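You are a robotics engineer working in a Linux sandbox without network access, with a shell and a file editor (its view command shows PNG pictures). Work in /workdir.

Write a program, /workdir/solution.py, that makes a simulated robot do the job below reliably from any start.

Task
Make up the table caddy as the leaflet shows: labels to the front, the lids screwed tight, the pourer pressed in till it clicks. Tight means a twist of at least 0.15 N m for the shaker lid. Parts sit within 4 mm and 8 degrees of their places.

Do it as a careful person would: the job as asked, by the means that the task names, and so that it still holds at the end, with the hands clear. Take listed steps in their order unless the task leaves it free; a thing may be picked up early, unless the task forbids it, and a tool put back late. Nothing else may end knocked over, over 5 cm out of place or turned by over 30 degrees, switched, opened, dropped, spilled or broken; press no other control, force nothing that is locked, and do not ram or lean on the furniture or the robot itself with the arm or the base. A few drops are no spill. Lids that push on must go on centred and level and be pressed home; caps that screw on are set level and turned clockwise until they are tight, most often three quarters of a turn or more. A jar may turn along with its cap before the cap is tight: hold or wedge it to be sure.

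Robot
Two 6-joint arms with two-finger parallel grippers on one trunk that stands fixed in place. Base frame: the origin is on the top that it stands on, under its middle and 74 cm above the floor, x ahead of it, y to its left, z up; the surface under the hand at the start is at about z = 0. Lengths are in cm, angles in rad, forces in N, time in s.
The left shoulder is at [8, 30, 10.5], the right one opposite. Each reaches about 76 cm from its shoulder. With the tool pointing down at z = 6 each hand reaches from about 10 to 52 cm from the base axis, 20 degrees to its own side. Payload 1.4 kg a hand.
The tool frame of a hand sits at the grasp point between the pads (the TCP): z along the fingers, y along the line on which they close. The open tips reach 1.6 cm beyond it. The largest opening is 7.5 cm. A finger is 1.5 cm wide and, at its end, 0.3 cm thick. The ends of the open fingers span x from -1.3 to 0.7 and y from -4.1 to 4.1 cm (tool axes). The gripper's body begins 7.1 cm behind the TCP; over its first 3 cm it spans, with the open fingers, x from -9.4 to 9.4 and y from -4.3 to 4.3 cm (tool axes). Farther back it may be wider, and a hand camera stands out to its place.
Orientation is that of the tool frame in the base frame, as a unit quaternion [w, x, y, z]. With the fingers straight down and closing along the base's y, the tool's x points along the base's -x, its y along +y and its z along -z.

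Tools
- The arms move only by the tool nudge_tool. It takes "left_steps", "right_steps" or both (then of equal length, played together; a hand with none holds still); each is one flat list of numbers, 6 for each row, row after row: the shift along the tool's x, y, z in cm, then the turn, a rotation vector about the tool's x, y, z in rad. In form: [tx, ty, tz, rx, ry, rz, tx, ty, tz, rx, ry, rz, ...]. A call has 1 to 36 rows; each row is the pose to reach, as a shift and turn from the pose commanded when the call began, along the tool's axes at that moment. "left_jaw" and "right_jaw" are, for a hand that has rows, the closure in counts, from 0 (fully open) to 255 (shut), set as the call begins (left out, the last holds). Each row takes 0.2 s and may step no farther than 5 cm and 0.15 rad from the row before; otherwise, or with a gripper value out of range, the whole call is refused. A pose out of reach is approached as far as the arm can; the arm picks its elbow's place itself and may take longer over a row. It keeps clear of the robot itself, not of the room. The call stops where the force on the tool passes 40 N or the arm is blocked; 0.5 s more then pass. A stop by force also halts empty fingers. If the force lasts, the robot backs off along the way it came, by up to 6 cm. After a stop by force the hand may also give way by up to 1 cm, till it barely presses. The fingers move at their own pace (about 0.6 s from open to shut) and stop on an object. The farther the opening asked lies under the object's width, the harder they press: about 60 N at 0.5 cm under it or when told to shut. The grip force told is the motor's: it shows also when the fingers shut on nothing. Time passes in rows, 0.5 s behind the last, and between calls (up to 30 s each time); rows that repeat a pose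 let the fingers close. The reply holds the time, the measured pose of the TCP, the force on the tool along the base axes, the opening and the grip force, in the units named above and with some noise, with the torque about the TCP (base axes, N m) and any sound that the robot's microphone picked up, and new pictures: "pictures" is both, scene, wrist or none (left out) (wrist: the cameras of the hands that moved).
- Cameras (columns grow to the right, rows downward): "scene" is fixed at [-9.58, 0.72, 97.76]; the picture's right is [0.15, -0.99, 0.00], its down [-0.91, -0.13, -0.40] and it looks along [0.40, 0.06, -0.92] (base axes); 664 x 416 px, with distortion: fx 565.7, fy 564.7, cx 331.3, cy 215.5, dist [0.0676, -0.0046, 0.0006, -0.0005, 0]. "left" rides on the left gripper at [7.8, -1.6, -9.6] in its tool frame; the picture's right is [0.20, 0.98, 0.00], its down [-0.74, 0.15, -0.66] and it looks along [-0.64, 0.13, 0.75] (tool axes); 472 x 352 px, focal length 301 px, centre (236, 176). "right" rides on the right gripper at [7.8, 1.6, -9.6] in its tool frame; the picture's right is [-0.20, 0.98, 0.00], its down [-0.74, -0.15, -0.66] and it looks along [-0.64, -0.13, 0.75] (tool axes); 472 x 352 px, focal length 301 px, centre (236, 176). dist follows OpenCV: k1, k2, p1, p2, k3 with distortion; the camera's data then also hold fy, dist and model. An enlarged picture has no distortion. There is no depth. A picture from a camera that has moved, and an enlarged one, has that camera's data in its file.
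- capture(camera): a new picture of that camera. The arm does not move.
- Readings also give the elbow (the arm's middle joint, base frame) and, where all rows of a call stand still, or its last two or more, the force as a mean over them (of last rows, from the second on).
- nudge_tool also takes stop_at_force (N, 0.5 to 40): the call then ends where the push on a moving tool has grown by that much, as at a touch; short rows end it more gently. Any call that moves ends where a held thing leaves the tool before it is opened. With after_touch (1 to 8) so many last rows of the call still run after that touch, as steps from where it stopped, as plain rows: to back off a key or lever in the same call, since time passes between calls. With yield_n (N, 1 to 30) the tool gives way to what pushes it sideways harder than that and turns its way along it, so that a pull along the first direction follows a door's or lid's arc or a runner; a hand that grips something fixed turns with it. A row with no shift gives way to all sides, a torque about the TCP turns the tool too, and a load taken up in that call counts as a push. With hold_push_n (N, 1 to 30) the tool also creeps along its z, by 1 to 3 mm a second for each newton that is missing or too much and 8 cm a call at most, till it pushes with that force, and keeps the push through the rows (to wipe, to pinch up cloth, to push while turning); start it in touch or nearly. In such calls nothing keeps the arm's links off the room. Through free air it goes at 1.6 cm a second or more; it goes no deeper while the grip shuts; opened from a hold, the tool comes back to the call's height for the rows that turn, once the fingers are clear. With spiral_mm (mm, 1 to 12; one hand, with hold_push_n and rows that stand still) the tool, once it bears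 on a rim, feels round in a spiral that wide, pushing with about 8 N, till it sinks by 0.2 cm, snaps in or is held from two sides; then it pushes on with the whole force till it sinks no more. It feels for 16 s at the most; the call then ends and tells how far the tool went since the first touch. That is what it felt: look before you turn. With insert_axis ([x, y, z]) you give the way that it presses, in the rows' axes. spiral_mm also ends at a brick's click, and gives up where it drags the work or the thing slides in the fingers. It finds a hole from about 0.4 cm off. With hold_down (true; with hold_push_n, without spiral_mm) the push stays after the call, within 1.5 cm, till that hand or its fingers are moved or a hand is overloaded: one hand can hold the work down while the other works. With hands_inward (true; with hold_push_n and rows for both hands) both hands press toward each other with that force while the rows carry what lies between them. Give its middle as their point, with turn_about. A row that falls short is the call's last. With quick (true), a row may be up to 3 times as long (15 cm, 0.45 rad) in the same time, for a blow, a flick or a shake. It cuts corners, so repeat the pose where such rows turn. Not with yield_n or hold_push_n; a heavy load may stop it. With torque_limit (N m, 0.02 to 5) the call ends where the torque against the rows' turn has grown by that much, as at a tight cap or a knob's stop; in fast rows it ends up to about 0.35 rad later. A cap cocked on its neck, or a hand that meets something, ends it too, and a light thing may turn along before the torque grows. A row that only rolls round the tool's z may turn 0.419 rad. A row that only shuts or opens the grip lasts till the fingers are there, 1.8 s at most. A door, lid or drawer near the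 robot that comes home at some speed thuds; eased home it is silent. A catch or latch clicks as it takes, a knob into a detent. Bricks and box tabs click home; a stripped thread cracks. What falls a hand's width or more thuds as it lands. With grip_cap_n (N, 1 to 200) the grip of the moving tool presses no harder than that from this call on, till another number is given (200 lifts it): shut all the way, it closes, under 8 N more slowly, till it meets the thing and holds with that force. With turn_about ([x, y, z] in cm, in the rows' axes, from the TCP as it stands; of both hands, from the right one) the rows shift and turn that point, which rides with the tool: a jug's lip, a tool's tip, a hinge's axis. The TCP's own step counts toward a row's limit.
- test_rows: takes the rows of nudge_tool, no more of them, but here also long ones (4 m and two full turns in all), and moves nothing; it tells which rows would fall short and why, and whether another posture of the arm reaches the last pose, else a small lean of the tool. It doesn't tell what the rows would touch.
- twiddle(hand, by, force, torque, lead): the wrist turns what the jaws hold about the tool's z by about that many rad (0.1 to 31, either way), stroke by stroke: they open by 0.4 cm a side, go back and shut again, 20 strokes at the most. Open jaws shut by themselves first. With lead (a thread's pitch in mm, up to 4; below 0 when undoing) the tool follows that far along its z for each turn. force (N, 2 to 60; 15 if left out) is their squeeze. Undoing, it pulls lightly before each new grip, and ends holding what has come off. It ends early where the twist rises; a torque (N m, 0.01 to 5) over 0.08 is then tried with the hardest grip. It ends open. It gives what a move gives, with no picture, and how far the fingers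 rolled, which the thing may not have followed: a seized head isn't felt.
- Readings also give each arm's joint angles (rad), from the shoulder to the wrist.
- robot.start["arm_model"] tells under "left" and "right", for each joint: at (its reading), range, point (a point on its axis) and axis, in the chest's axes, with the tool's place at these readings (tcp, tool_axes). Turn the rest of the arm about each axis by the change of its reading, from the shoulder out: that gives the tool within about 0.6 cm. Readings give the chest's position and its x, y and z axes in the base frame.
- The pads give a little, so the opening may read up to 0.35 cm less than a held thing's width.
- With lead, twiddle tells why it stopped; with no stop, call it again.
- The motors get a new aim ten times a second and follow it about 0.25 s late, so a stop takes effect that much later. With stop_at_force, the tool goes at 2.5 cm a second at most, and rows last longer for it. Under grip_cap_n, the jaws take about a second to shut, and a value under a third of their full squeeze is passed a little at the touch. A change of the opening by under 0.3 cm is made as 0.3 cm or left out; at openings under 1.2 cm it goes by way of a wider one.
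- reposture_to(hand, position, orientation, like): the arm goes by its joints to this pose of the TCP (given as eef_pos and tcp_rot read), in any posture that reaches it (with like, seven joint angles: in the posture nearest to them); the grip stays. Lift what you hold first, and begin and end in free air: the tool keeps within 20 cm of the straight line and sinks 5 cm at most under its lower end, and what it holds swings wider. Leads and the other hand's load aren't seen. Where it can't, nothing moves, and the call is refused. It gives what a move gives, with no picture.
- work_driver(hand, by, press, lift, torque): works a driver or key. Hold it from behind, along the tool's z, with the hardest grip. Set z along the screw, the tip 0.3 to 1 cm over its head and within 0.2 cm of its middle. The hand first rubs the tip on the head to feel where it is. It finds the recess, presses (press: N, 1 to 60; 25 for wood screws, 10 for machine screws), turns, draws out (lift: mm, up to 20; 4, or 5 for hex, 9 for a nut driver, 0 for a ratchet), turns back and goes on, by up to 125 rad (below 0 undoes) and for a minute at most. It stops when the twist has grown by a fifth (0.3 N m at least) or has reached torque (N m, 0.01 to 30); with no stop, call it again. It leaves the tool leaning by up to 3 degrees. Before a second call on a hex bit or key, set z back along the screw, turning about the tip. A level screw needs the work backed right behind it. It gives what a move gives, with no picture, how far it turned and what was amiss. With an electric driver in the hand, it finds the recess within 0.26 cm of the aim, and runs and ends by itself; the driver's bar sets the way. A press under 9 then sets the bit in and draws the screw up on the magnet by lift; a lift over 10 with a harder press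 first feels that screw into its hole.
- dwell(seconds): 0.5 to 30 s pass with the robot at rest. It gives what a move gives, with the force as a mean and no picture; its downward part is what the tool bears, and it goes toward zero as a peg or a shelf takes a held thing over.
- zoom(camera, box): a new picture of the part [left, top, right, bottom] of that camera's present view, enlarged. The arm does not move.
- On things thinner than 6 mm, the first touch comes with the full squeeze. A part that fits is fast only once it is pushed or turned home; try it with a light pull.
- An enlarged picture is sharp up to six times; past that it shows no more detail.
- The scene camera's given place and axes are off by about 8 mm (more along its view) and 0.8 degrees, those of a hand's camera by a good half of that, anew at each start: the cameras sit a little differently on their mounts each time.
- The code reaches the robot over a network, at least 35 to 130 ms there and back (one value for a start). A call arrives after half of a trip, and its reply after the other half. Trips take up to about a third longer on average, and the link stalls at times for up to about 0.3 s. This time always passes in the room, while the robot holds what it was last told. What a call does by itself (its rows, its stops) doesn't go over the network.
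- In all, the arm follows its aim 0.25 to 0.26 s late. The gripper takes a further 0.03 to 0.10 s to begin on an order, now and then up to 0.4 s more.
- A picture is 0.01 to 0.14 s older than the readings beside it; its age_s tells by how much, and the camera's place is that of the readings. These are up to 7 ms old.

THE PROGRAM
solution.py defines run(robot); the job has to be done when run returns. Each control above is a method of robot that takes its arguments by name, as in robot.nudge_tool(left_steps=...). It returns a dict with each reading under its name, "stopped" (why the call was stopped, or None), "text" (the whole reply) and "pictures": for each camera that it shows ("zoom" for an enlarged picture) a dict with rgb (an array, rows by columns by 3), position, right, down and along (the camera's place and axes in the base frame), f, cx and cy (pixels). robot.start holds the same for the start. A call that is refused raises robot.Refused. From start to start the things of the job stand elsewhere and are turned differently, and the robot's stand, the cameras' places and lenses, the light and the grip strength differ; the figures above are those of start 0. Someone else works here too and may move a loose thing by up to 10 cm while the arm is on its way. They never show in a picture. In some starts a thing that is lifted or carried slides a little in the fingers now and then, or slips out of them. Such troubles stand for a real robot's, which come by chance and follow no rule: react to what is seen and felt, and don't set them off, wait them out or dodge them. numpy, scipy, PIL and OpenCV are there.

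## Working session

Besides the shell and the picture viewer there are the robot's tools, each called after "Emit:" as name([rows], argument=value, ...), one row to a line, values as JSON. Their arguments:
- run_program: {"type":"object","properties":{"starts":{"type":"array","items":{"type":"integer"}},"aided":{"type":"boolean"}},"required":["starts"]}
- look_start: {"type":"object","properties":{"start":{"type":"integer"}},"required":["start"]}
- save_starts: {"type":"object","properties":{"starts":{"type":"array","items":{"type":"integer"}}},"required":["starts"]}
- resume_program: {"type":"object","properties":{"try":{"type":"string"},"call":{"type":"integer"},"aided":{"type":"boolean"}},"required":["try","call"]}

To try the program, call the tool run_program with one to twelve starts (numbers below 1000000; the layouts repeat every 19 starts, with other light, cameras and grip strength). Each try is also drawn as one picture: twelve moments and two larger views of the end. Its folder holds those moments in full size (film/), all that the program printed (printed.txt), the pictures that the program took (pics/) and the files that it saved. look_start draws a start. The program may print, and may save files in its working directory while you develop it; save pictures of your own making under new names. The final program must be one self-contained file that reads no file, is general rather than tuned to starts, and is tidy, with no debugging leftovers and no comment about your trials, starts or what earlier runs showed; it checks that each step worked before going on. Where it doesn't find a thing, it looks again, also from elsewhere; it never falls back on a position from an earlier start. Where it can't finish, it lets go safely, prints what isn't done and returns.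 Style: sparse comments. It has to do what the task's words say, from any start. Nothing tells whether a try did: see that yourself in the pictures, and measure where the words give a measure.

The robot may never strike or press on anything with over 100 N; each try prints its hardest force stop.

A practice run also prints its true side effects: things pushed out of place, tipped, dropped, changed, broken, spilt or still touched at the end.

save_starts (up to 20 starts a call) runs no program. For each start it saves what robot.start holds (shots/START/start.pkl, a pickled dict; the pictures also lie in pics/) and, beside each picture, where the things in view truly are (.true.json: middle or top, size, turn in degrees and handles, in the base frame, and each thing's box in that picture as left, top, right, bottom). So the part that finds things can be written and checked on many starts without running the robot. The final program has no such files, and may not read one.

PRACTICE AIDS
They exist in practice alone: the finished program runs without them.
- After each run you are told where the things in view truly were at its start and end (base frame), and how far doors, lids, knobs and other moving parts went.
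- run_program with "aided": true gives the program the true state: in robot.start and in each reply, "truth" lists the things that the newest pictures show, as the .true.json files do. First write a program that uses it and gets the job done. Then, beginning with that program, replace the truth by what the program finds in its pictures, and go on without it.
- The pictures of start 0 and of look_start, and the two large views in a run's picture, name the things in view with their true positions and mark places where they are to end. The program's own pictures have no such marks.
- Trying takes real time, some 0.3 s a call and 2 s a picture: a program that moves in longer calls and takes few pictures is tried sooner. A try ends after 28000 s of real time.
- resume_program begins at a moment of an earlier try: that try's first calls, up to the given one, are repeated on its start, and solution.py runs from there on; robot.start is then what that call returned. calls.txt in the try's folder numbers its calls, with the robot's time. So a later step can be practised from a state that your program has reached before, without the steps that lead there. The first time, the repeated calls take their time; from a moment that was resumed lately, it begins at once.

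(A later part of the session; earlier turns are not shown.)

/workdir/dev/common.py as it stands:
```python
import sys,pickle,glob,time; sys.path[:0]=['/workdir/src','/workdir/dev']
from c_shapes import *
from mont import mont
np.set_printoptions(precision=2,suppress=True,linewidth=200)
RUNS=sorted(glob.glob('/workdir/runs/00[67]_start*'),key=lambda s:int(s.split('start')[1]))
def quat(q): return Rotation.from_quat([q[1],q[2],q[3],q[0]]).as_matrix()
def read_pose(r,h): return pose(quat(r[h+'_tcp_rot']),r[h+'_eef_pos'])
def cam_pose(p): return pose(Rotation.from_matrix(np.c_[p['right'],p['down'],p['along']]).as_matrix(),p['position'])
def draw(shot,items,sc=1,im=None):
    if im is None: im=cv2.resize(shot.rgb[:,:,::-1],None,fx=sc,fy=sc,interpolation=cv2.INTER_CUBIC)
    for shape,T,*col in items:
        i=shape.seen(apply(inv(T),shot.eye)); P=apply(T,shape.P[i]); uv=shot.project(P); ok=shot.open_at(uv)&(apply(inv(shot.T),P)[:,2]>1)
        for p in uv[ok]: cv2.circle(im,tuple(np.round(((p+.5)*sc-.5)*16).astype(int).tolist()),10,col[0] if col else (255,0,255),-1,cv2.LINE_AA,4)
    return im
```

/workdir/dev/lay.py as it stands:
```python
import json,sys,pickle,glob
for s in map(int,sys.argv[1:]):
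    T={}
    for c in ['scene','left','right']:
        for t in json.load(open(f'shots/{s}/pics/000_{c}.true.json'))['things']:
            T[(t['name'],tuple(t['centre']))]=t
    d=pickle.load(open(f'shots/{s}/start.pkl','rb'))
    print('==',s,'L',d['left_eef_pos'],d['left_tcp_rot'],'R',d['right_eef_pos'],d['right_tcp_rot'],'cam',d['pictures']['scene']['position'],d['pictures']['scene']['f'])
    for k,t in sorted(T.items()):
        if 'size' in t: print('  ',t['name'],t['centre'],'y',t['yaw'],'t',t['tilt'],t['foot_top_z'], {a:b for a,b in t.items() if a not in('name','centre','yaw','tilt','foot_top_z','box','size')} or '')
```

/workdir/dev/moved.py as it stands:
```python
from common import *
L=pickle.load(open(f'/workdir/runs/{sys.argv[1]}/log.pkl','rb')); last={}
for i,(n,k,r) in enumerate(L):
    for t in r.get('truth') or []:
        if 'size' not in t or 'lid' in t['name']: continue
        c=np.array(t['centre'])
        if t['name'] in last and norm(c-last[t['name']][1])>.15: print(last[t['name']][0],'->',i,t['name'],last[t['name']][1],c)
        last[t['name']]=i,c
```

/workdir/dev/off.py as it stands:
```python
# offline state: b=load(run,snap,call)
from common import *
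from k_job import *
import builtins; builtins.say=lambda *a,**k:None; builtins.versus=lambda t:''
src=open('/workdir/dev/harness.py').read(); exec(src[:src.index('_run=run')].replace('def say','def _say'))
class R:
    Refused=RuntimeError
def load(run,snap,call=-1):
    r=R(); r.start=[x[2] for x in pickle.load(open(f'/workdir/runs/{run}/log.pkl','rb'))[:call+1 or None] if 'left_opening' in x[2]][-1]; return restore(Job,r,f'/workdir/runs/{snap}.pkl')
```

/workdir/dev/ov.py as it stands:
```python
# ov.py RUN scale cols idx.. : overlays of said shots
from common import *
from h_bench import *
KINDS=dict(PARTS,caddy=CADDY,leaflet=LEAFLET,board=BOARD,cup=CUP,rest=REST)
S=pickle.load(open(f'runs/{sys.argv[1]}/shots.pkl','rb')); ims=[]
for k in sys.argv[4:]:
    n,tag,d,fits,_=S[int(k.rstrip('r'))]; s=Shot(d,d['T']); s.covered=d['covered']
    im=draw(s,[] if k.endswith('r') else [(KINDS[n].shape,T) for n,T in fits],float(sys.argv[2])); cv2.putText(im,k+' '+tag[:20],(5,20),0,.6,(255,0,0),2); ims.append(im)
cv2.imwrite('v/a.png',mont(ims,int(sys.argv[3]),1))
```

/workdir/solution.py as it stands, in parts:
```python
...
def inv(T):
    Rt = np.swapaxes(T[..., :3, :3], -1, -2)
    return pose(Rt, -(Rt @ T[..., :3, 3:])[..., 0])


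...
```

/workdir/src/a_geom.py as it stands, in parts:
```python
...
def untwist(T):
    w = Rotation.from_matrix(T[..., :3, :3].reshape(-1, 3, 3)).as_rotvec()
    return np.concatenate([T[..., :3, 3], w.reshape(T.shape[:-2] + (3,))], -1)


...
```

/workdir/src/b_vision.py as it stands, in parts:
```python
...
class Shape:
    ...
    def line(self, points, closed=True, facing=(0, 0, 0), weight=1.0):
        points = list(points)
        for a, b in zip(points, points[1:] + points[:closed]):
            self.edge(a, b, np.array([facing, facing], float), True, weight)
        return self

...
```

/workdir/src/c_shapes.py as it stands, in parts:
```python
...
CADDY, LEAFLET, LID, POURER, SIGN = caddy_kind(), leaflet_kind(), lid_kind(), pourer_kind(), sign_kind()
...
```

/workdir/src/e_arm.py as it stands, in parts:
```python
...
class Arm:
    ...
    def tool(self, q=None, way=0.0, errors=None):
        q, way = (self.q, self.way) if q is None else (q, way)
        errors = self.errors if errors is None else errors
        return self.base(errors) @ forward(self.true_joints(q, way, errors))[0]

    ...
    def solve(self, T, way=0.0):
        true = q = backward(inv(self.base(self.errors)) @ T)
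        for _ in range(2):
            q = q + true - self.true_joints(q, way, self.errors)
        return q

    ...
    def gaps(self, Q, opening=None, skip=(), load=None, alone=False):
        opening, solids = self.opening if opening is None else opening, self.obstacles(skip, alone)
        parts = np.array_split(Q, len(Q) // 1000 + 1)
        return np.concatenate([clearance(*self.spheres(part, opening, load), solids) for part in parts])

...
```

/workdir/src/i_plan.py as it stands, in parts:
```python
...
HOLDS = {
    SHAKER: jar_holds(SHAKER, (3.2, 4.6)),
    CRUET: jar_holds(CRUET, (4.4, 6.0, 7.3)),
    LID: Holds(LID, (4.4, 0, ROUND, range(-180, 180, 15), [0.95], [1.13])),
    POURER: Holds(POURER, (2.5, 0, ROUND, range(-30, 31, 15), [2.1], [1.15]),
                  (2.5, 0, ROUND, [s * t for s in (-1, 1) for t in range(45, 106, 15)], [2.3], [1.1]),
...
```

View /workdir/runs/031_start49/film.png

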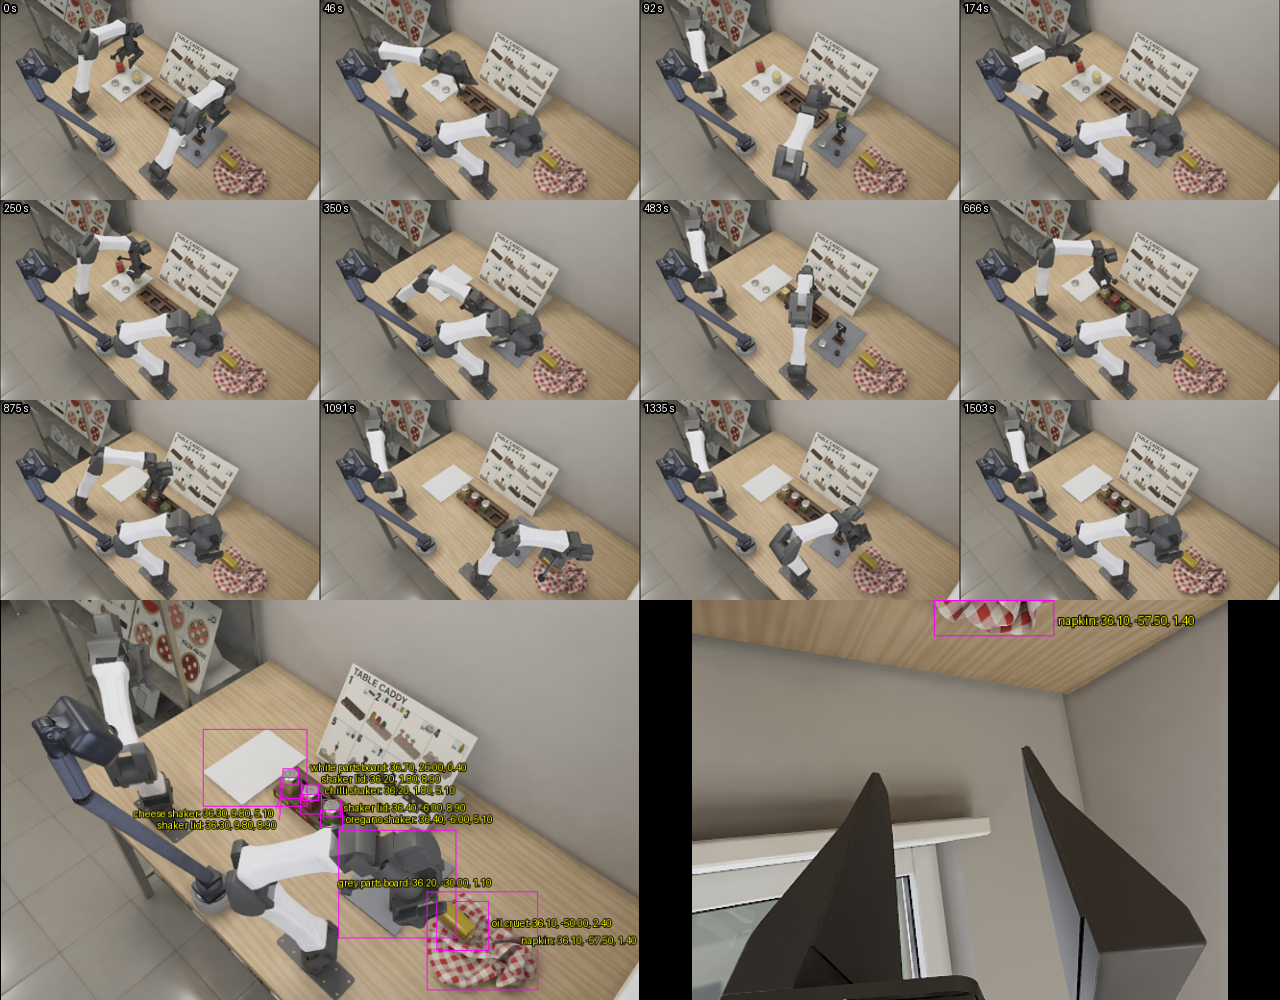

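```bash
cd /workdir && export OMP_NUM_THREADS=1 && python dev/ov.py 031_start49 1.3 3 0r 1r 67 68 69r 72r; grep -n "oil" runs/024_start30/lines.txt | head -22 | cut -c1-170; grep -n "fixtures\|def fence" -A0 runs/024_start30/solution.py | head; python dev/lay.py $(seq 0 18) | grep -E "^==|cruet|caddy \[" | cut -c1-70 | paste - - - | awk '{print $2, $(NF-21),$0}' | sed 's/==.*oil cruet/ /' | cut -c1-150
```

```text
1:49    seek oil 0.70 0.55 454 0.68 [ 36. -44.   2.] 0.69 0.53 453 0.67 [ 36. -44.   2.]
2:51    measure oil 1 0.65 0.51 165 0.73 #0 BAD oil d[-0.45 -0.2  -0.12] t90/90 y0
3:53    measure oil 2 0.69 0.53 321 0.73 #1 oil d[-0.16 -0.28 -0.12] t90/90 y0
225:499    measure oil 1 0.63 0.53 160 0.60 #67 BAD oil d[-0.39 -0.32 -0.12] t90/90 y0
227:501    measure oil 2 0.64 0.51 269 0.62 #68 BAD oil d[-0.2  -0.37 -0.12] t90/90 y0
229:503    measure oil 3 0.66 0.52 430 0.63 #69 oil d[-0.24 -0.28 -0.12] t90/90 y0 faced
230:503  leg oil d[-0.24 -0.28 -0.12] t90/90 y0 faced right tilt -60 w4.6 cost 13.9 [24.   -3.07  0.  ]
231:506    pregrasp 0.63 0.57 115 [ 0.14 -0.09  0.  ] #70 oil d[-0.11 -0.37 -0.08] t90/90 y0 faced
233:514    hold 0.60 0.71 86 [ 0.01  0.05  0.08 -0.08  2.3   0.48] #71 BAD oil d[ 0.11 -0.29  0.39] t92/90 y0 faced
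234:517    hold 0.62 0.75 95 [-0.03 -0.12  0.3   0.05 -2.04 -0.22] #72 oil d[-0.16 -0.23  0.07] t2/2 y3 faced
236:522    hold 0.65 0.77 97 [ 0.04 -0.03  0.14  0.32 -2.75 -0.59] #73 BAD oil d[-0.15 -0.12  0.1 ] t2/1 y4 faced
238:525    hold 0.66 0.79 97 [ 0.02 -0.01  0.03  0.2  -0.92 -0.31] #74 oil d[-0.08 -0.06  0.09] t1/3 y4 faced
243:534    measure oil 1 0.62 0.53 159 0.54 #75 oil d[-0.19 -0.12  0.  ] t0/0 y-0 faced
244:537    measure oil 2 0.67 0.58 324 0.45 #76 BAD oil d[-0.06 -0.05  0.  ] t0/0 y90 faced
245:537  leg oil d[-0.06 -0.05  0.  ] t0/0 y0 faced right tilt -15 w4.6 cost 0.8 final
246:541    pregrasp 0.63 0.56 153 [-0.19 -0.06  0.24] #77 oil d[-0.16 -0.11  0.24] t1/0 y-0 faced
248:552    hold 0.58 0.51 126 [ 0.1  -0.09  0.11  0.    0.23 -0.16] #78 oil d[-0.09 -0.09  0.22] t1/0 y1 faced
249:554    hold 0.73 0.65 126 [-0.03 -0.02  0.04 -0.02  0.28  0.24] #79 oil d[ 0.05 -0.13  0.02] t1/1 y0 faced
252:557    hold 0.74 0.64 126 [-0.01 -0.    0.01  0.    0.04  0.13] #81 oil d[ 0.1  -0.1  -0.01] t0/1 y-0 faced
263:579    measure oil 1 0.70 0.59 130 0.69 #83 oil d[-0.15 -0.16  0.  ] t0/0 y0
265:582    measure oil 2 0.78 0.63 257 0.72 #84 oil d[-0.21  0.01  0.  ] t0/0 y0 faced
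266:582  pocketed oil d[-0.21  0.01  0.  ] t0/0 y0 faced
677:    def fence(self, back, left, right):
--
680:        self.fixtures = [slab((-40, -13, 0), (9, 13, 100)), slab((back, -200, 0), (200, 200, 100)),
--
682:        self.fixtures += [slab((-4, y - 10, 0), (10, y + 10, 1)) for y in (-30, 30)]
683:        self.fixtures += [slab((-1, y - 7, 0), (13, y + 7, 17), 7) for y in (-30, 30)]
--
693:        return self.fixtures + self.unknown + [s for thing in self.things if thing not in skip for s in thing.solids()]
--
709:        return np.min([s.distance(apply(inv(s.T), points)) for s in self.fixtures + solids], 0)
0 oil   [44.6, -26.4, 7.1] y 28.0 t 0 [0.8, 13.4] 	   table caddy [32.7, 3.0, 2.5] y -90.0 t 0 [0.0, 5.0] 
1 oil   [57.9, -28.6, 2.3] y -117.0 t 90 [0.0, 4.6] 	   table caddy [37.7, -2.0, 2.5] y -90.0 t 0 [0.0, 5.0] 
2 [43.3,   [43.3, -16.9, 7.1] y 156.0 t 0 [0.8, 13.4] 	== 3 L [39.42, 29.68, 11.74] [-0.013, 0.0, 1.0, -0.002] R [39.53, -29.
cruet [32.7,    oil cruet [41.6, -38.6, 2.3] y -1.0 t 90 [0.0, 4.7] 	   table caddy [32.7, 8.0, 2.5] y -90.0 t 0 [0.0, 5.0] 	== 4 L [39.23, 29.64, 11.
cruet [32.7,    oil cruet [27.9, -13.6, 7.1] y 173.0 t 0 [0.8, 13.4] 	   table caddy [32.7, 8.0, 2.5] y -90.0 t 0 [0.0, 5.0] 	== 5 L [39.71, 29.65, 11
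cruet [37.7,    oil cruet [45.6, -30.9, 7.1] y -15.0 t 0 [0.8, 13.4] 	   table caddy [37.7, -2.0, 2.5] y -90.0 t 0 [0.0, 5.0] 	== 6 L [39.63, 29.7, 11
cruet [32.7,    oil cruet [42.3, -46.7, 2.3] y -159.0 t 90 [0.0, 4.7] 	   table caddy [32.7, -2.0, 2.5] y -90.0 t 0 [0.0, 5.0] 	== 7 L [39.66, 29.64, 
cruet [37.7,    oil cruet [57.9, -42.3, 2.3] y -22.0 t 90 [0.0, 4.6] 	   table caddy [37.7, -2.0, 2.5] y -90.0 t 0 [0.0, 5.0] 	== 8 L [39.63, 29.72, 1
cruet [37.7,    oil cruet [41.4, -26.8, 7.1] y 155.0 t 0 [0.8, 13.4] 	   table caddy [37.7, 8.0, 2.5] y -90.0 t 0 [0.0, 5.0] 	== 9 L [39.58, 29.68, 11
cruet [37.7,    oil cruet [37.8, -12.4, 7.1] y -149.0 t 0 [0.8, 13.4] 	   table caddy [37.7, 8.0, 2.5] y -90.0 t 0 [0.0, 5.0] 	== 10 L [39.67, 29.68, 
cruet [37.7,    oil cruet [38.7, -32.4, 7.1] y 136.0 t 0 [0.8, 13.4] 	   table caddy [37.7, 3.0, 2.5] y -90.0 t 0 [0.0, 5.0] 	== 11 L [39.65, 29.68, 1
cruet [37.7,    oil cruet [36.1, -50.0, 2.4] y -77.0 t 90 [0.0, 4.7] 	   table caddy [37.7, -2.0, 2.5] y -90.0 t 0 [0.0, 5.0] 	== 12 L [39.6, 29.66, 1
cruet [37.7,    oil cruet [56.8, -31.0, 3.0] y -90.0 t 90 [-0.3, 6.2] 	   table caddy [37.7, 3.0, 2.5] y -90.0 t 0 [0.0, 5.0] 	== 13 L [19.13, 52.85, 
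cruet caddy    oil cruet [30.7, -18.8, 7.1] y -10.0 t 0 [0.8, 13.4] 	   table caddy [37.7, 18.0, 2.5] y -90.0 t 0 [0.0, 5.0] 	== 14 L [19.06, 52.44, 1
cruet [37.7,    oil cruet [40.7, -17.8, 7.1] y -68.0 t 0 [0.8, 13.4] 	   table caddy [37.7, 18.0, 2.5] y -90.0 t 0 [0.0, 5.0] 	== 15 L [39.68, 29.62, 
cruet [37.7,    oil cruet [38.6, -48.1, 7.1] y -81.0 t 0 [0.8, 13.4] 	   table caddy [37.7, -12.0, 2.5] y -90.0 t 0 [0.0, 5.0] 	== 16 L [39.63, 29.67,
cruet [37.7,    oil cruet [45.3, -13.1, 7.1] y -177.0 t 0 [0.8, 13.4] 	   table caddy [37.7, 13.0, 2.5] y -90.0 t 0 [0.0, 5.0] 	== 17 L [39.77, 29.64,
cruet [37.7,    oil cruet [42.5, -37.7, 7.1] y 98.0 t 0 [0.8, 13.4] 	   table caddy [37.7, -2.0, 2.5] y -90.0 t 0 [0.0, 5.0] 	== 18 L [24.59, 49.0, 11
cruet oil    oil cruet [57.1, -23.2, 3.0] y 89.0 t 90 [-0.3, 6.2] 	   table caddy [37.7, 8.0, 2.5] y -90.0 t 0 [0.0, 5.0] 	
```

View /workdir/v/a.png

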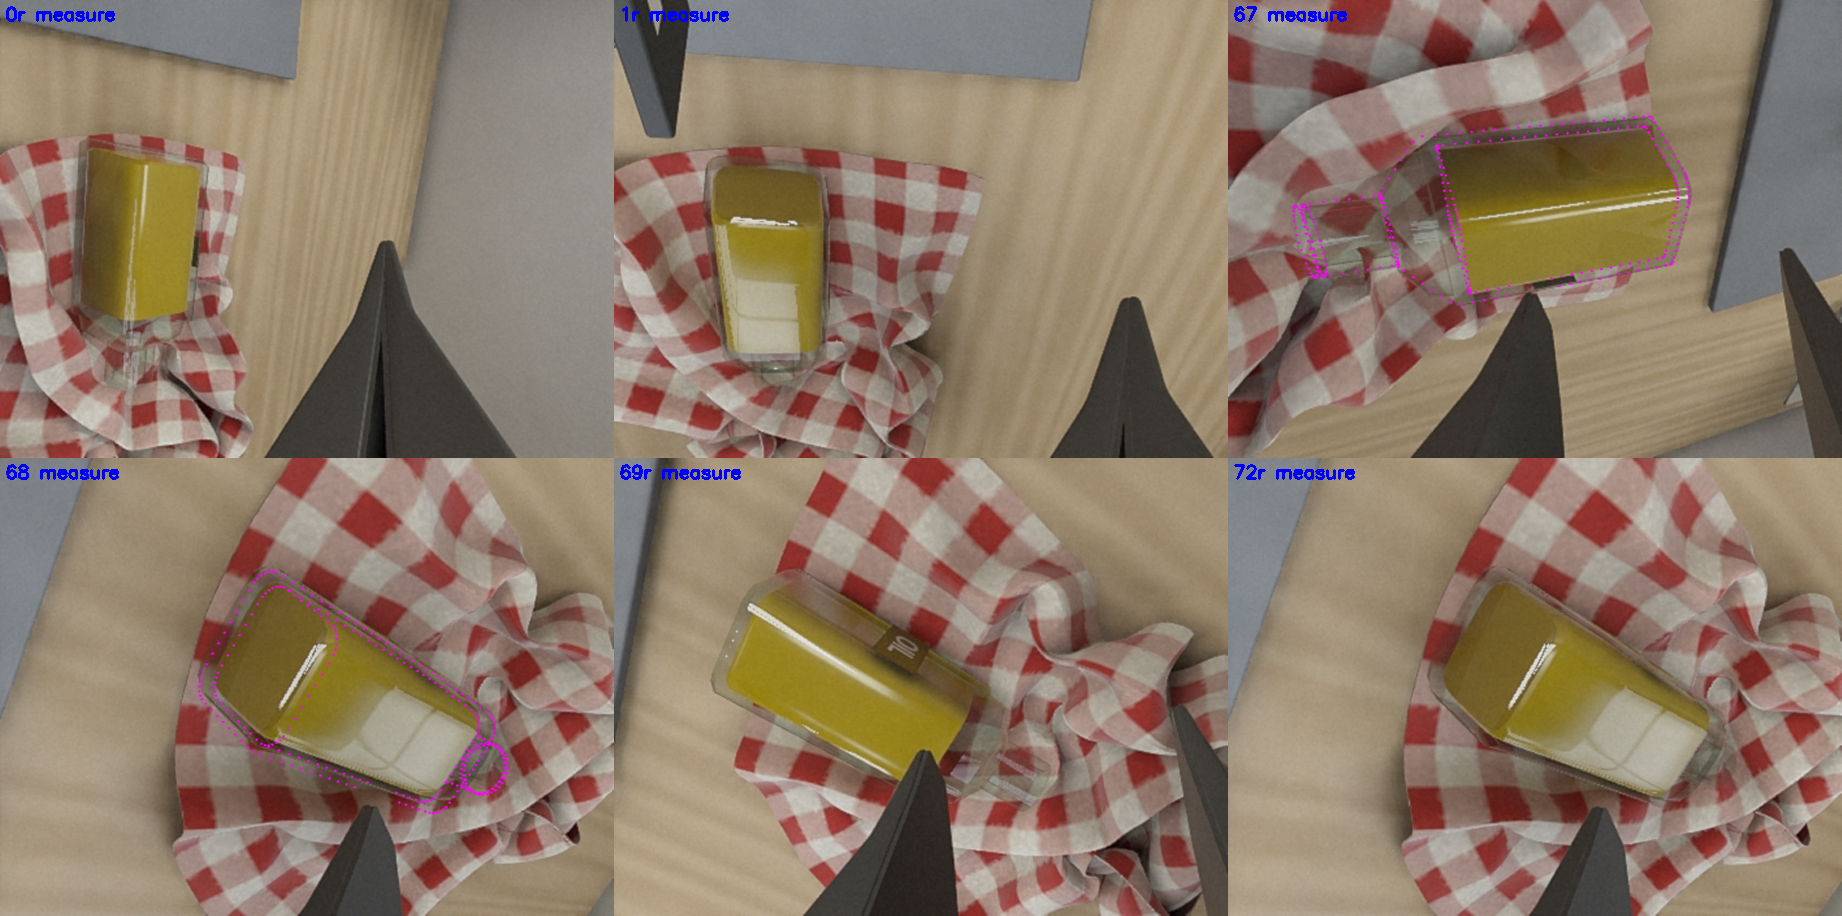

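```bash
cd /workdir && export OMP_NUM_THREADS=1 && awk '/snap 6/{f=1} /snap 7/{f=0} f' runs/031_start50/lines.txt | grep -v "lower\|over " | cut -c1-190 | head -70
```

```text
snap 6 call 804 MB 603
807    measure oil 1 0.68 0.58 161 0.60 #96 oil d[ 0.25  0.1  -0.09] t90/90 y0
807    marks [0.92  nan  nan  nan]
809    measure oil 2 0.76 0.59 317 0.79 #97 oil d[ 0.19  0.13 -0.09] t90/90 y0 faced
809  leg oil d[ 0.19  0.13 -0.09] t90/90 y0 faced right tilt -105 w4.6 cost 17.2 [19.21 -1.82  2.28]
812    pregrasp 0.73 0.87 140 [ 0.04 -0.1  -0.38] #98 BAD oil d[ 0.23  0.05 -0.53] t90/90 y0 faced
817   grasp:1786 < fetch:1965 < pocket:1998 < persist:2194
snap trouble818 call 817 MB 603
823   caddy at 0.80 220 [-0.14 -0.    0.08] #99 caddy d[-0.01  0.09 -0.12] t0/0 y1
826    measure oil 1 0.71 0.54 143 0.89 #100 oil d[ 0.07  0.08 -0.09] t90/90 y0 faced
828    measure oil 2 0.78 0.58 305 0.89 #101 oil d[ 0.25  0.07 -0.09] t90/90 y0 faced
828  leg oil d[ 0.25  0.07 -0.09] t90/90 y0 faced right tilt -105 w4.6 cost 18.1 [19.13 -1.92  2.28]
831    pregrasp 0.74 0.88 142 [-0.01  0.05 -0.42] #102 BAD oil d[ 0.24  0.01 -0.58] t91/90 y0 faced
835   grasp:1786 < fetch:1965 < pocket:1998 < persist:2194
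snap trouble836 call 835 MB 609
841   caddy at 0.73 235 [-0.1   0.13  0.24] #103 caddy d[0.03 0.18 0.04] t1/0 y0
844    measure oil 1 0.72 0.55 146 0.89 #104 oil d[ 0.06  0.04 -0.09] t90/90 y0 faced
846    measure oil 2 0.78 0.59 306 0.89 #105 oil d[ 0.27 -0.02 -0.09] t90/90 y0 faced
848    measure sign 1 0.96 0.92 77 0.75 #106 sign d[ 0.01  0.15 -0.02] t0/0 y0 faced
850    measure sign 2 0.99 0.88 161 0.73 #107 sign d[ 0.06  0.09 -0.02] t0/0 y0 faced
852    measure pourer 1 0.76 0.70 119 0.55 #108 pourer d[0.   0.02 0.  ] t0/0 y0
854    measure pourer 2 0.83 0.70 235 0.67 #109 pourer d[0.07 0.03 0.  ] t0/0 y0
856    measure oil 1 0.71 0.55 148 0.87 #110 oil d[ 0.02 -0.08 -0.09] t90/90 y0 faced
858    measure oil 2 0.78 0.59 309 0.87 #111 oil d[ 0.25 -0.03 -0.09] t90/90 y0 faced
858  leg oil d[ 0.25 -0.03 -0.09] t90/90 y0 faced right tilt -120 w4.6 cost 17.8 [ 25.18 -12.1    2.28]
861    pregrasp 0.67 0.82 117 [-0.02  0.19 -0.44] #112 BAD oil d[ 0.23  0.05 -0.53] t90/90 y0 faced
870    shut F [0.0, 0.8, 1.2] Mz -0.02 op 4.77 err [0.06 0.08 0.11] 0.6
872    hold 0.73 0.79 87 [ 0.09  0.02  0.31 -4.45  0.9   2.16] #113 BAD oil d[ 0.35  0.19 -0.54] t91/91 y0 faced
874    hold 0.69 0.87 82 [ 0.06  0.05  0.09  3.21  0.35 -1.86] #114 BAD oil d[-0.1   0.38 -0.22] t90/91 y0 faced
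874  slid 0.69 0.66 [ 0.06  0.05  0.09  3.21  0.35 -1.86] BAD oil d[-0.1   0.38 -0.22] t90/91 y0 faced
874    poise F [0.2, -0.9, -1.6] Mz 0.05 op 4.6 err [ 0.35 -0.1   0.31] 4.3
877    hold 0.73 0.89 81 [ 0.    0.   -0.   -0.26 -0.16  0.04] #115 oil d[-0.05  0.34 -0.16] t90/91 y0 faced
877    poise F [-0.2, -1.8, -2.4] Mz -0.02 op 4.6 err [ 0.05 -0.02 -0.03] 0.5
887    measure oil 1 0.65 0.49 161 0.81 #116 oil d[-0.11  0.05 -0.02] t90/90 y0 faced
890    measure oil 2 0.68 0.54 322 0.66 #117 oil d[-0.01  0.3  -0.02] t90/90 y0 faced
890  leg oil d[-0.01  0.3  -0.02] t90/90 y0 faced right tilt -75 w4.6 cost 5.4 final
894    pregrasp 0.74 0.82 90 [-0.11 -0.05 -0.2 ] #118 oil d[-0.12  0.24 -0.15] t89/90 y0 faced
902    shut F [0.2, 0.3, -0.6] Mz 0.02 op 4.58 err [-0.01  0.06  0.01] 0.3
904    hold 0.68 0.82 73 [ 0.13  0.08  0.12 -0.18  0.11 -0.3 ] #119 oil d[-0.07  0.25 -0.18] t89/90 y0 faced
906    hold 0.74 0.85 73 [ 0.01 -0.01 -0.01 -0.03 -0.2  -0.02] #120 oil d[ 0.24 -0.02  0.12] t1/0 y0 faced
906    caddy 0.00 0 [0. 0. 0. 0. 0. 0.] #121 caddy d[ 0.11  0.09 -0.2 ] t0/0 y0
906    poise F [1.1, 0.1, -2.1] Mz -0.02 op 4.58 err [ 0.2  -0.    0.27] 0.8
911    hold 0.74 0.85 73 [-0.   -0.    0.   -0.04 -0.   -0.02] #122 oil d[0.2  0.06 0.09] t0/0 y-1 faced
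911    caddy 0.00 0 [0. 0. 0. 0. 0. 0.] #123 caddy d[ 0.11  0.09 -0.2 ] t0/0 y0
911    poise F [0.1, 0.7, -1.8] Mz 0.02 op 4.58 err [-0.01  0.05  0.15] 0.5
929    measure oil 1 0.78 0.64 135 0.79 #124 oil d[ 0.03 -0.09  0.  ] t0/0 y0
929    marks [ nan 0.19  nan  nan]
932    measure oil 2 0.80 0.64 261 0.78 #125 oil d[-0.14  0.12  0.  ] t0/0 y0
932    marks [0.92 0.19  nan 0.26]
932  pocketed oil d[-0.14  0.12  0.  ] t0/0 y0 faced
```

```bash
cd /workdir && export OMP_NUM_THREADS=1 && awk '/snap 7/{f=1} /snap 8/{f=0} f' runs/031_start47/lines.txt | grep -v "lower\|over \|press" | cut -c1-190 | head -70; python dev/moved.py 031_start47 | grep -i "board\|rest"
```

```text
snap 7 call 563 MB 621
566    measure pourer 1 0.82 0.74 116 0.66 #79 pourer d[ 0.1 -0.   0. ] t0/0 y0
568    measure pourer 2 0.89 0.74 240 0.76 #80 pourer d[ 0.07 -0.03  0.  ] t0/0 y0
568  leg pourer d[ 0.07 -0.03  0.  ] t0/0 y0 right tilt -30 w2.5 cost 3.8 final
571    pregrasp 0.82 0.59 109 [ 0.12  0.07 -0.22] #81 pourer d[ 0.19  0.06 -0.22] t0/0 y0
576    shut F [0.4, -0.8, 0.6] Mz 0.03 op 2.35 err [ 0.01  0.03 -0.05] 0.1
578    hold 0.80 0.68 94 [ 0.12 -0.09 -0.26 -0.73  0.42  0.43] #82 pourer d[ 0.   -0.1  -0.06] t1/0 y0
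580    hold 0.84 0.71 94 [ 0.01  0.01  0.    0.35  0.69 -0.22] #83 pourer d[ 0.13 -0.03 -0.12] t1/2 y0
580    spot 0.72 65 [0.1  0.08 0.03] #84 oil d[0.11 0.08 0.03] t0/0 y1 faced
580    poise F [-1.1, -1.9, -2.0] Mz 0.02 op 2.35 err [-0.19 -0.31 -0.21] 1.0
580   poise:1847 < feed:1865 < plug:2083 < persist:2194
snap trouble581 call 580 MB 621
583    hold 0.83 0.72 94 [ 0.   -0.01 -0.01  0.17 -0.05 -0.1 ] #85 pourer d[ 0.2  -0.15 -0.15] t1/2 y0
583  put back 0 [ 29.39 -24.46   0.68] 0.9999777671889458
611   caddy at 0.78 285 [-0.1   0.09  0.09] #86 caddy d[ 0.07  0.02 -0.11] t1/0 y-0
614    measure oil 1 0.72 0.64 128 0.58 #87 oil d[-0.03 -0.08  0.  ] t0/0 y0
614    marks [0.9  0.29  nan  nan]
617    measure oil 2 0.75 0.62 256 0.68 #88 oil d[-0.02  0.02  0.  ] t0/0 y0 faced
617  pocketed oil d[-0.02  0.02  0.  ] t0/0 y0 faced
620    measure pourer 1 0.83 0.75 118 0.66 #89 pourer d[ 0.08 -0.13  0.  ] t0/0 y0
622    measure pourer 2 0.90 0.76 245 0.74 #90 pourer d[ 0.11 -0.14  0.  ] t0/0 y0
622  leg pourer d[ 0.11 -0.14  0.  ] t0/0 y0 right tilt -30 w2.5 cost 4.3 final
625    pregrasp 0.84 0.64 112 [ 0.14  0.11 -0.24] #91 pourer d[ 0.25 -0.02 -0.24] t0/0 y0
632    shut F [0.4, 0.4, -0.8] Mz 0.0 op 2.34 err [ 0.03 -0.02 -0.04] 0.2
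634    hold 0.82 0.61 93 [ 0.13 -0.1  -0.23 -0.04  1.14  0.03] #92 pourer d[ 0.1  -0.06 -0.09] t2/0 y0
636    hold 0.86 0.76 93 [ 0.03  0.01 -0.05  0.04  0.08 -0.02] #93 pourer d[ 0.18 -0.07 -0.19] t1/1 y0
636    spot 0.74 68 [ 0.07  0.02 -0.01] #94 oil d[ 0.08  0.03 -0.01] t0/0 y1 faced
636    poise F [-1.0, -1.1, -1.5] Mz -0.02 op 2.34 err [-0.41 -0.45 -0.21] 0.4
636   poise:1847 < feed:1865 < plug:2083 < persist:2194
snap trouble637 call 636 MB 621
639    hold 0.83 0.76 93 [-0.02 -0.    0.03 -0.   -0.09  0.  ] #95 pourer d[ 0.18 -0.14 -0.2 ] t1/1 y0
639  put back 0 [ 29.75 -24.33   0.66] 0.999987445217672
660   caddy at 0.50 278 [ 0.01 -7.54 -0.09] #96 BAD caddy d[ 0.15 -7.72 -0.29] t3/0 y1
663   caddy at 0.82 224 [-0.11  0.07 -0.  ] #97 caddy d[ 0.04  0.01 -0.2 ] t0/0 y0
665    measure sign 1 0.92 0.85 82 0.79 #98 sign d[-0.04 -0.15 -0.02] t0/2 y1 faced
667    measure sign 2 0.99 0.86 169 0.78 #99 sign d[-0.01 -0.05 -0.02] t0/2 y0 faced
669    measure pourer 1 0.84 0.75 120 0.67 #100 pourer d[ 0.   -0.04  0.  ] t0/0 y0
671    measure pourer 2 0.90 0.76 248 0.75 #101 pourer d[ 0.12 -0.08  0.  ] t0/0 y0
673    measure oil 1 0.75 0.63 130 0.74 #102 oil d[ 0.   -0.02  0.  ] t0/0 y1
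673    marks [0.89 0.25  nan  nan]
676    measure oil 2 0.77 0.62 257 0.75 #103 oil d[-0.03  0.07  0.  ] t0/0 y1 faced
676  pocketed oil d[-0.03  0.07  0.  ] t0/0 y1 faced
679    measure pourer 1 0.82 0.75 120 0.64 #104 pourer d[0.08 0.03 0.  ] t0/0 y0
681    measure pourer 2 0.89 0.75 247 0.73 #105 pourer d[ 0.13 -0.02  0.  ] t0/0 y0
681  leg pourer d[ 0.13 -0.02  0.  ] t0/0 y0 right tilt -30 w2.5 cost 4.2 final
684    pregrasp 0.81 0.59 120 [ 0.02 -0.02 -0.19] #106 pourer d[ 0.17 -0.01 -0.19] t1/0 y0
690    shut F [1.0, 0.3, 0.1] Mz 0.0 op 2.35 err [-0.03  0.06 -0.05] 0.3
692    hold 0.82 0.55 95 [ 0.07 -0.09 -0.12 -0.03  0.98  0.03] #107 pourer d[ 0.04 -0.06 -0.04] t2/1 y0
694    hold 0.84 0.73 95 [ 0.01  0.   -0.02 -0.01  0.25  0.  ] #108 pourer d[ 0.2  -0.08 -0.12] t0/1 y0
694    spot 0.69 64 [ 0.08 -0.09  0.01] #109 oil d[ 0.07 -0.02  0.01] t0/0 y1 faced
694    poise F [-1.0, -0.4, -1.5] Mz -0.03 op 2.35 err [-0.11 -0.31 -0.17] 0.3
697    hold 0.84 0.71 95 [-0.01 -0.    0.02 -0.03 -0.13  0.02] #110 pourer d[ 0.17 -0.11 -0.2 ] t0/1 y0
697    spot 0.72 63 [ 0.14 -0.03  0.03] #111 oil d[0.13 0.03 0.03] t0/0 y1 faced
697    poise F [-1.6, -2.2, -1.4] Mz 0.04 op 2.35 err [-0.08 -0.09 -0.1 ] 0.2
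735   ! heard: snap
740    gauge 0.76 #112 pourer d[ 0.2  -0.2  -0.03] t1/0 y0
743    gauge 0.77 #113 pourer d[ 0.19 -0.14 -0.1 ] t0/0 y0
743  plugged pourer d[ 0.19 -0.14 -0.1 ] t0/0 y0 oil d[-0.13 -0.03  0.  ] t0/0 y1 faced [ 0.01 -0.03 10.99]
603 -> 604 sign rest [ 36.2 -20.    2.6] [ 36.5 -19.9   2.6]
603 -> 604 grey parts board [ 36.7 -20.    1.1] [ 37.  -19.9   1.1]
652 -> 653 sign rest [ 36.6 -19.8   2.6] [ 37.3 -19.6   2.6]
652 -> 653 grey parts board [ 37.2 -19.8   1.1] [ 37.9 -19.6   1.1]
759 -> 760 sign rest [ 37.3 -19.6   2.6] [ 37.1 -19.6   2.6]
```

```bash
cd /workdir && export OMP_NUM_THREADS=1 && cat dev/calls.py dev/tr.py | head -30; python - <<'EOF'
import sys; sys.path[:0]=['/workdir/src','/workdir/dev']
from off import *
L=pickle.load(open('runs/031_start50/log.pkl','rb'))
for i in list(range(811,819))+list(range(831,836))+list(range(861,871)):
    n,k,r=L[i]
    if 'right_eef_pos' in r:
        t=[t['centre'] for t in r.get('truth') or [] if t['name']=='oil cruet']
        print(i,n,len(k.get('right_steps',[]))//6,np.round(k.get('right_steps',[0]*6)[-6:],2),r['right_eef_pos'],r['right_force'],r['right_wrist_torque'],r['right_opening'],r['stopped'],np.round(r['right_joint angles'],2),t)
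b=load('031_start47','031_start47/snap_trouble581',580); arm=b.arms[1]; arm.held.T=arm.tool()@arm.grip
T=arm.leg.end; print(arm.gaps(arm.line(arm.tool(), T @ inv(arm.grip))[-1:]), arm.gaps(arm.solve(T@HOLDS[POURER].G[arm.leg.hold])[None]), untwist(inv(HOLDS[POURER].G[arm.leg.hold])@inv(arm.grip)))
EOF
python dev/ov.py 031_start50 1.3 3 96 97 98 102 112 113
```

```text
import sys; sys.path.insert(0,'/workdir/dev')
from common import *
from k_job import *
run=sys.argv[1]; L=pickle.load(open(f'runs/{run}/log.pkl','rb'))
aim={h:read_pose(L[0][2],h) for h in SIDES}
for i,(n,k,r) in enumerate(L[:int(sys.argv[3])]):
    show=i>=int(sys.argv[2])
    if n=='reposture_to': aim[k['hand']]=pose(quat(k['orientation']),k['position'])
    if n!='nudge_tool':
        if show: print(i,n)
        continue
    h='left' if 'left_steps' in k else 'right'; st=np.array(k[h+'_steps']).reshape(-1,6); R=read_pose(r,h); foot=shift((6,30*SIDES[h],0))
    keys=[x for x in r if 'reach' in x]
    aim[h]=R if r['stopped'] or keys else aim[h]@twist(st[-1])
    q,qa=backward(inv(foot)@R),backward(inv(foot)@aim[h])
    if show: print(i,h[0],len(st),R[:3,3],'aim-',aim[h][:3,3]-R[:3,3],'q',q,'lag',(1000*(qa-q)).round().astype(int),'F',r[h+'_force'],'op',r[h+'_opening'],(r['stopped'] or '')[:50],keys or '')
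# tr.py RUN name from to : truth of a thing over calls
import pickle,sys
L=pickle.load(open(f'/workdir/runs/{sys.argv[1]}/log.pkl','rb')); last=None
for i,(n,k,r) in enumerate(L):
    if int(sys.argv[3])<=i<=int(sys.argv[4]):
        t=[(t['centre'],t['yaw'],t['tilt']) for t in r.get('truth') or [] if 'size' in t and sys.argv[2] in t['name']]
        if t and t!=last: print(i,t); last=t
811 nudge_tool 23 [-0.27  5.6  13.05 -1.52 -0.14  1.69] [53.6, -34.28, 9.09] [-1.5, 0.2, -0.7] [-0.05, -0.01, -0.02] 6.86 None [-0.28  0.9   0.    0.76  1.31  0.97 -0.09] [[56.8, -31.0, 3.0]]
813 nudge_tool 3 [ 0.   -0.24  1.81  0.01  0.01 -0.  ] [54.03, -33.74, 7.77] [3.2, -1.8, 1.2] [0.02, -0.03, 0.0] 6.86 None [-0.27  0.91  0.    0.79  1.27  0.97 -0.07] [[56.8, -31.0, 3.0]]
814 nudge_tool 2 [ 0.24 -0.03  0.52  0.    0.   -0.  ] [53.79, -33.47, 6.5] [2.3, -0.8, 0.4] [-0.01, 0.03, 0.0] 6.86 None [-0.26  0.91  0.    0.85  1.23  0.97 -0.06] [[56.8, -31.0, 3.0]]
815 nudge_tool 2 [-0.09  0.37 -0.46  0.   -0.01 -0.01] [53.91, -33.41, 7.16] [-0.9, 0.2, -1.0] [0.03, 0.03, 0.01] 6.86 None [-0.26  0.91  0.    0.82  1.25  0.97 -0.07] [[56.8, -31.0, 3.0]]
816 nudge_tool 6 [-0.09 -0.24  3.94 -0.01 -0.    0.01] [55.2, -31.58, 4.57] [2.3, -0.5, 1.8] [-0.02, 0.02, 0.03] 6.86 None [-0.22  0.92  0.    0.9   1.11  0.98 -0.01] [[56.8, -31.0, 3.0]]
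817 nudge_tool 6 [-0.05 -0.07 -4.    0.    0.    0.  ] [53.98, -33.46, 6.83] [-3.2, 2.0, -0.9] [-0.01, -0.01, 0.0] 6.86 None [-0.26  0.91  0.    0.82  1.24  0.98 -0.06] [[56.8, -31.0, 3.0]]
818 nudge_tool 0 [0 0 0 0 0 0] [53.99, -33.45, 6.86] [-0.6, -0.2, -0.1] [0.04, 0.0, -0.05] 6.86 None [-0.26  0.91  0.    0.82  1.24  0.98 -0.06] [[56.8, -31.0, 3.0]]
832 nudge_tool 3 [ 0.11 -0.19  1.87  0.01 -0.    0.02] [53.88, -33.73, 6.99] [1.0, -0.8, 0.6] [-0.02, -0.02, 0.02] 6.86 None [-0.27  0.92  0.    0.81  1.25  0.97 -0.07] [[56.8, -31.0, 3.0]]
833 nudge_tool 2 [ 0.16  0.22  0.15  0.01  0.   -0.  ] [53.84, -33.35, 7.08] [2.4, -1.2, 0.4] [0.04, 0.03, 0.03] 6.86 None [-0.26  0.91  0.    0.82  1.25  0.98 -0.06] [[56.8, -31.0, 3.0]]
834 nudge_tool 6 [-0.12 -0.11  3.85 -0.01 -0.    0.  ] [55.0, -31.64, 4.43] [0.6, -1.1, 0.0] [0.02, 0.04, 0.0] 6.86 None [-0.22  0.92  0.    0.9   1.12  0.98 -0.01] [[56.8, -31.0, 3.0]]
835 nudge_tool 6 [-0.05 -0.07 -4.    0.    0.    0.  ] [54.03, -33.52, 7.07] [-0.5, -0.1, -0.3] [-0.01, 0.01, -0.01] 6.86 None [-0.26  0.92  0.    0.8   1.25  0.98 -0.06] [[56.8, -31.0, 3.0]]
862 nudge_tool 3 [ 0.28 -0.08  1.84  0.01 -0.01  0.01] [54.31, -33.61, 7.89] [0.3, 0.3, 1.1] [-0.02, -0.01, 0.0] 6.86 None [-0.28  0.58  0.    1.4   0.66  0.94  0.1 ] [[56.8, -31.0, 3.0]]
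863 nudge_tool 2 [ 0.71 -0.31  0.54  0.01  0.01  0.01] [53.9, -33.27, 6.79] [-2.0, 0.4, -0.9] [0.02, -0.04, -0.01] 6.86 None [-0.28  0.58  0.    1.44  0.64  0.96  0.11] [[56.8, -31.0, 3.0]]
864 nudge_tool 2 [-0.26  0.01 -0.26 -0.   -0.   -0.01] [53.96, -33.43, 6.9] [-1.4, 0.1, -0.1] [0.0, -0.02, 0.0] 6.86 None [-0.28  0.59  0.    1.43  0.64  0.96  0.1 ] [[56.8, -31.0, 3.0]]
865 nudge_tool 7 [-0.43  0.42  4.2  -0.01 -0.01 -0.  ] [56.39, -31.45, 4.35] [0.1, -0.2, 0.4] [-0.01, -0.02, 0.01] 6.86 None [-0.23  0.67  0.    1.41  0.53  0.98  0.17] [[56.8, -31.0, 3.0]]
866 nudge_tool 2 [ 0.45 -0.21  0.44  0.01  0.01 -0.  ] [56.42, -31.37, 4.03] [-1.7, 0.7, -0.3] [0.03, -0.04, 0.01] 6.86 None [-0.22  0.68  0.    1.41  0.53  0.98  0.17] [[56.8, -31.0, 3.0]]
867 nudge_tool 2 [ 0.31 -0.09  0.16  0.    0.01  0.  ] [56.37, -31.25, 3.76] [-0.4, -0.4, 0.5] [0.01, 0.01, 0.01] 6.86 None [-0.22  0.68  0.    1.41  0.53  0.98  0.16] [[56.8, -31.0, 3.0]]
868 nudge_tool 2 [ 0.09 -0.04 -0.18 -0.    0.    0.01] [56.29, -31.26, 3.71] [-1.6, 0.8, 0.8] [0.04, -0.04, 0.03] 6.86 None [-0.22  0.68  0.    1.41  0.53  0.98  0.16] [[56.8, -31.0, 3.0]]
869 nudge_tool 2 [-0.15  0.05 -0.22 -0.   -0.    0.  ] [56.31, -31.34, 3.75] [1.5, 0.2, 0.3] [0.0, 0.01, 0.01] 6.86 None [-0.22  0.68  0.    1.41  0.53  0.98  0.16] [[56.8, -31.0, 3.0]]
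870 nudge_tool 4 [0. 0. 0. 0. 0. 0.] [56.34, -31.25, 3.93] [0.0, 0.8, 1.2] [-0.02, 0.02, -0.02] 4.77 None [-0.22  0.68  0.    1.41  0.53  0.97  0.17] [[56.8, -30.8, 3.0]]
[-0.15] [0.03] [-0.13  0.07  0.26  0.01 -0.02 -0.  ]
```

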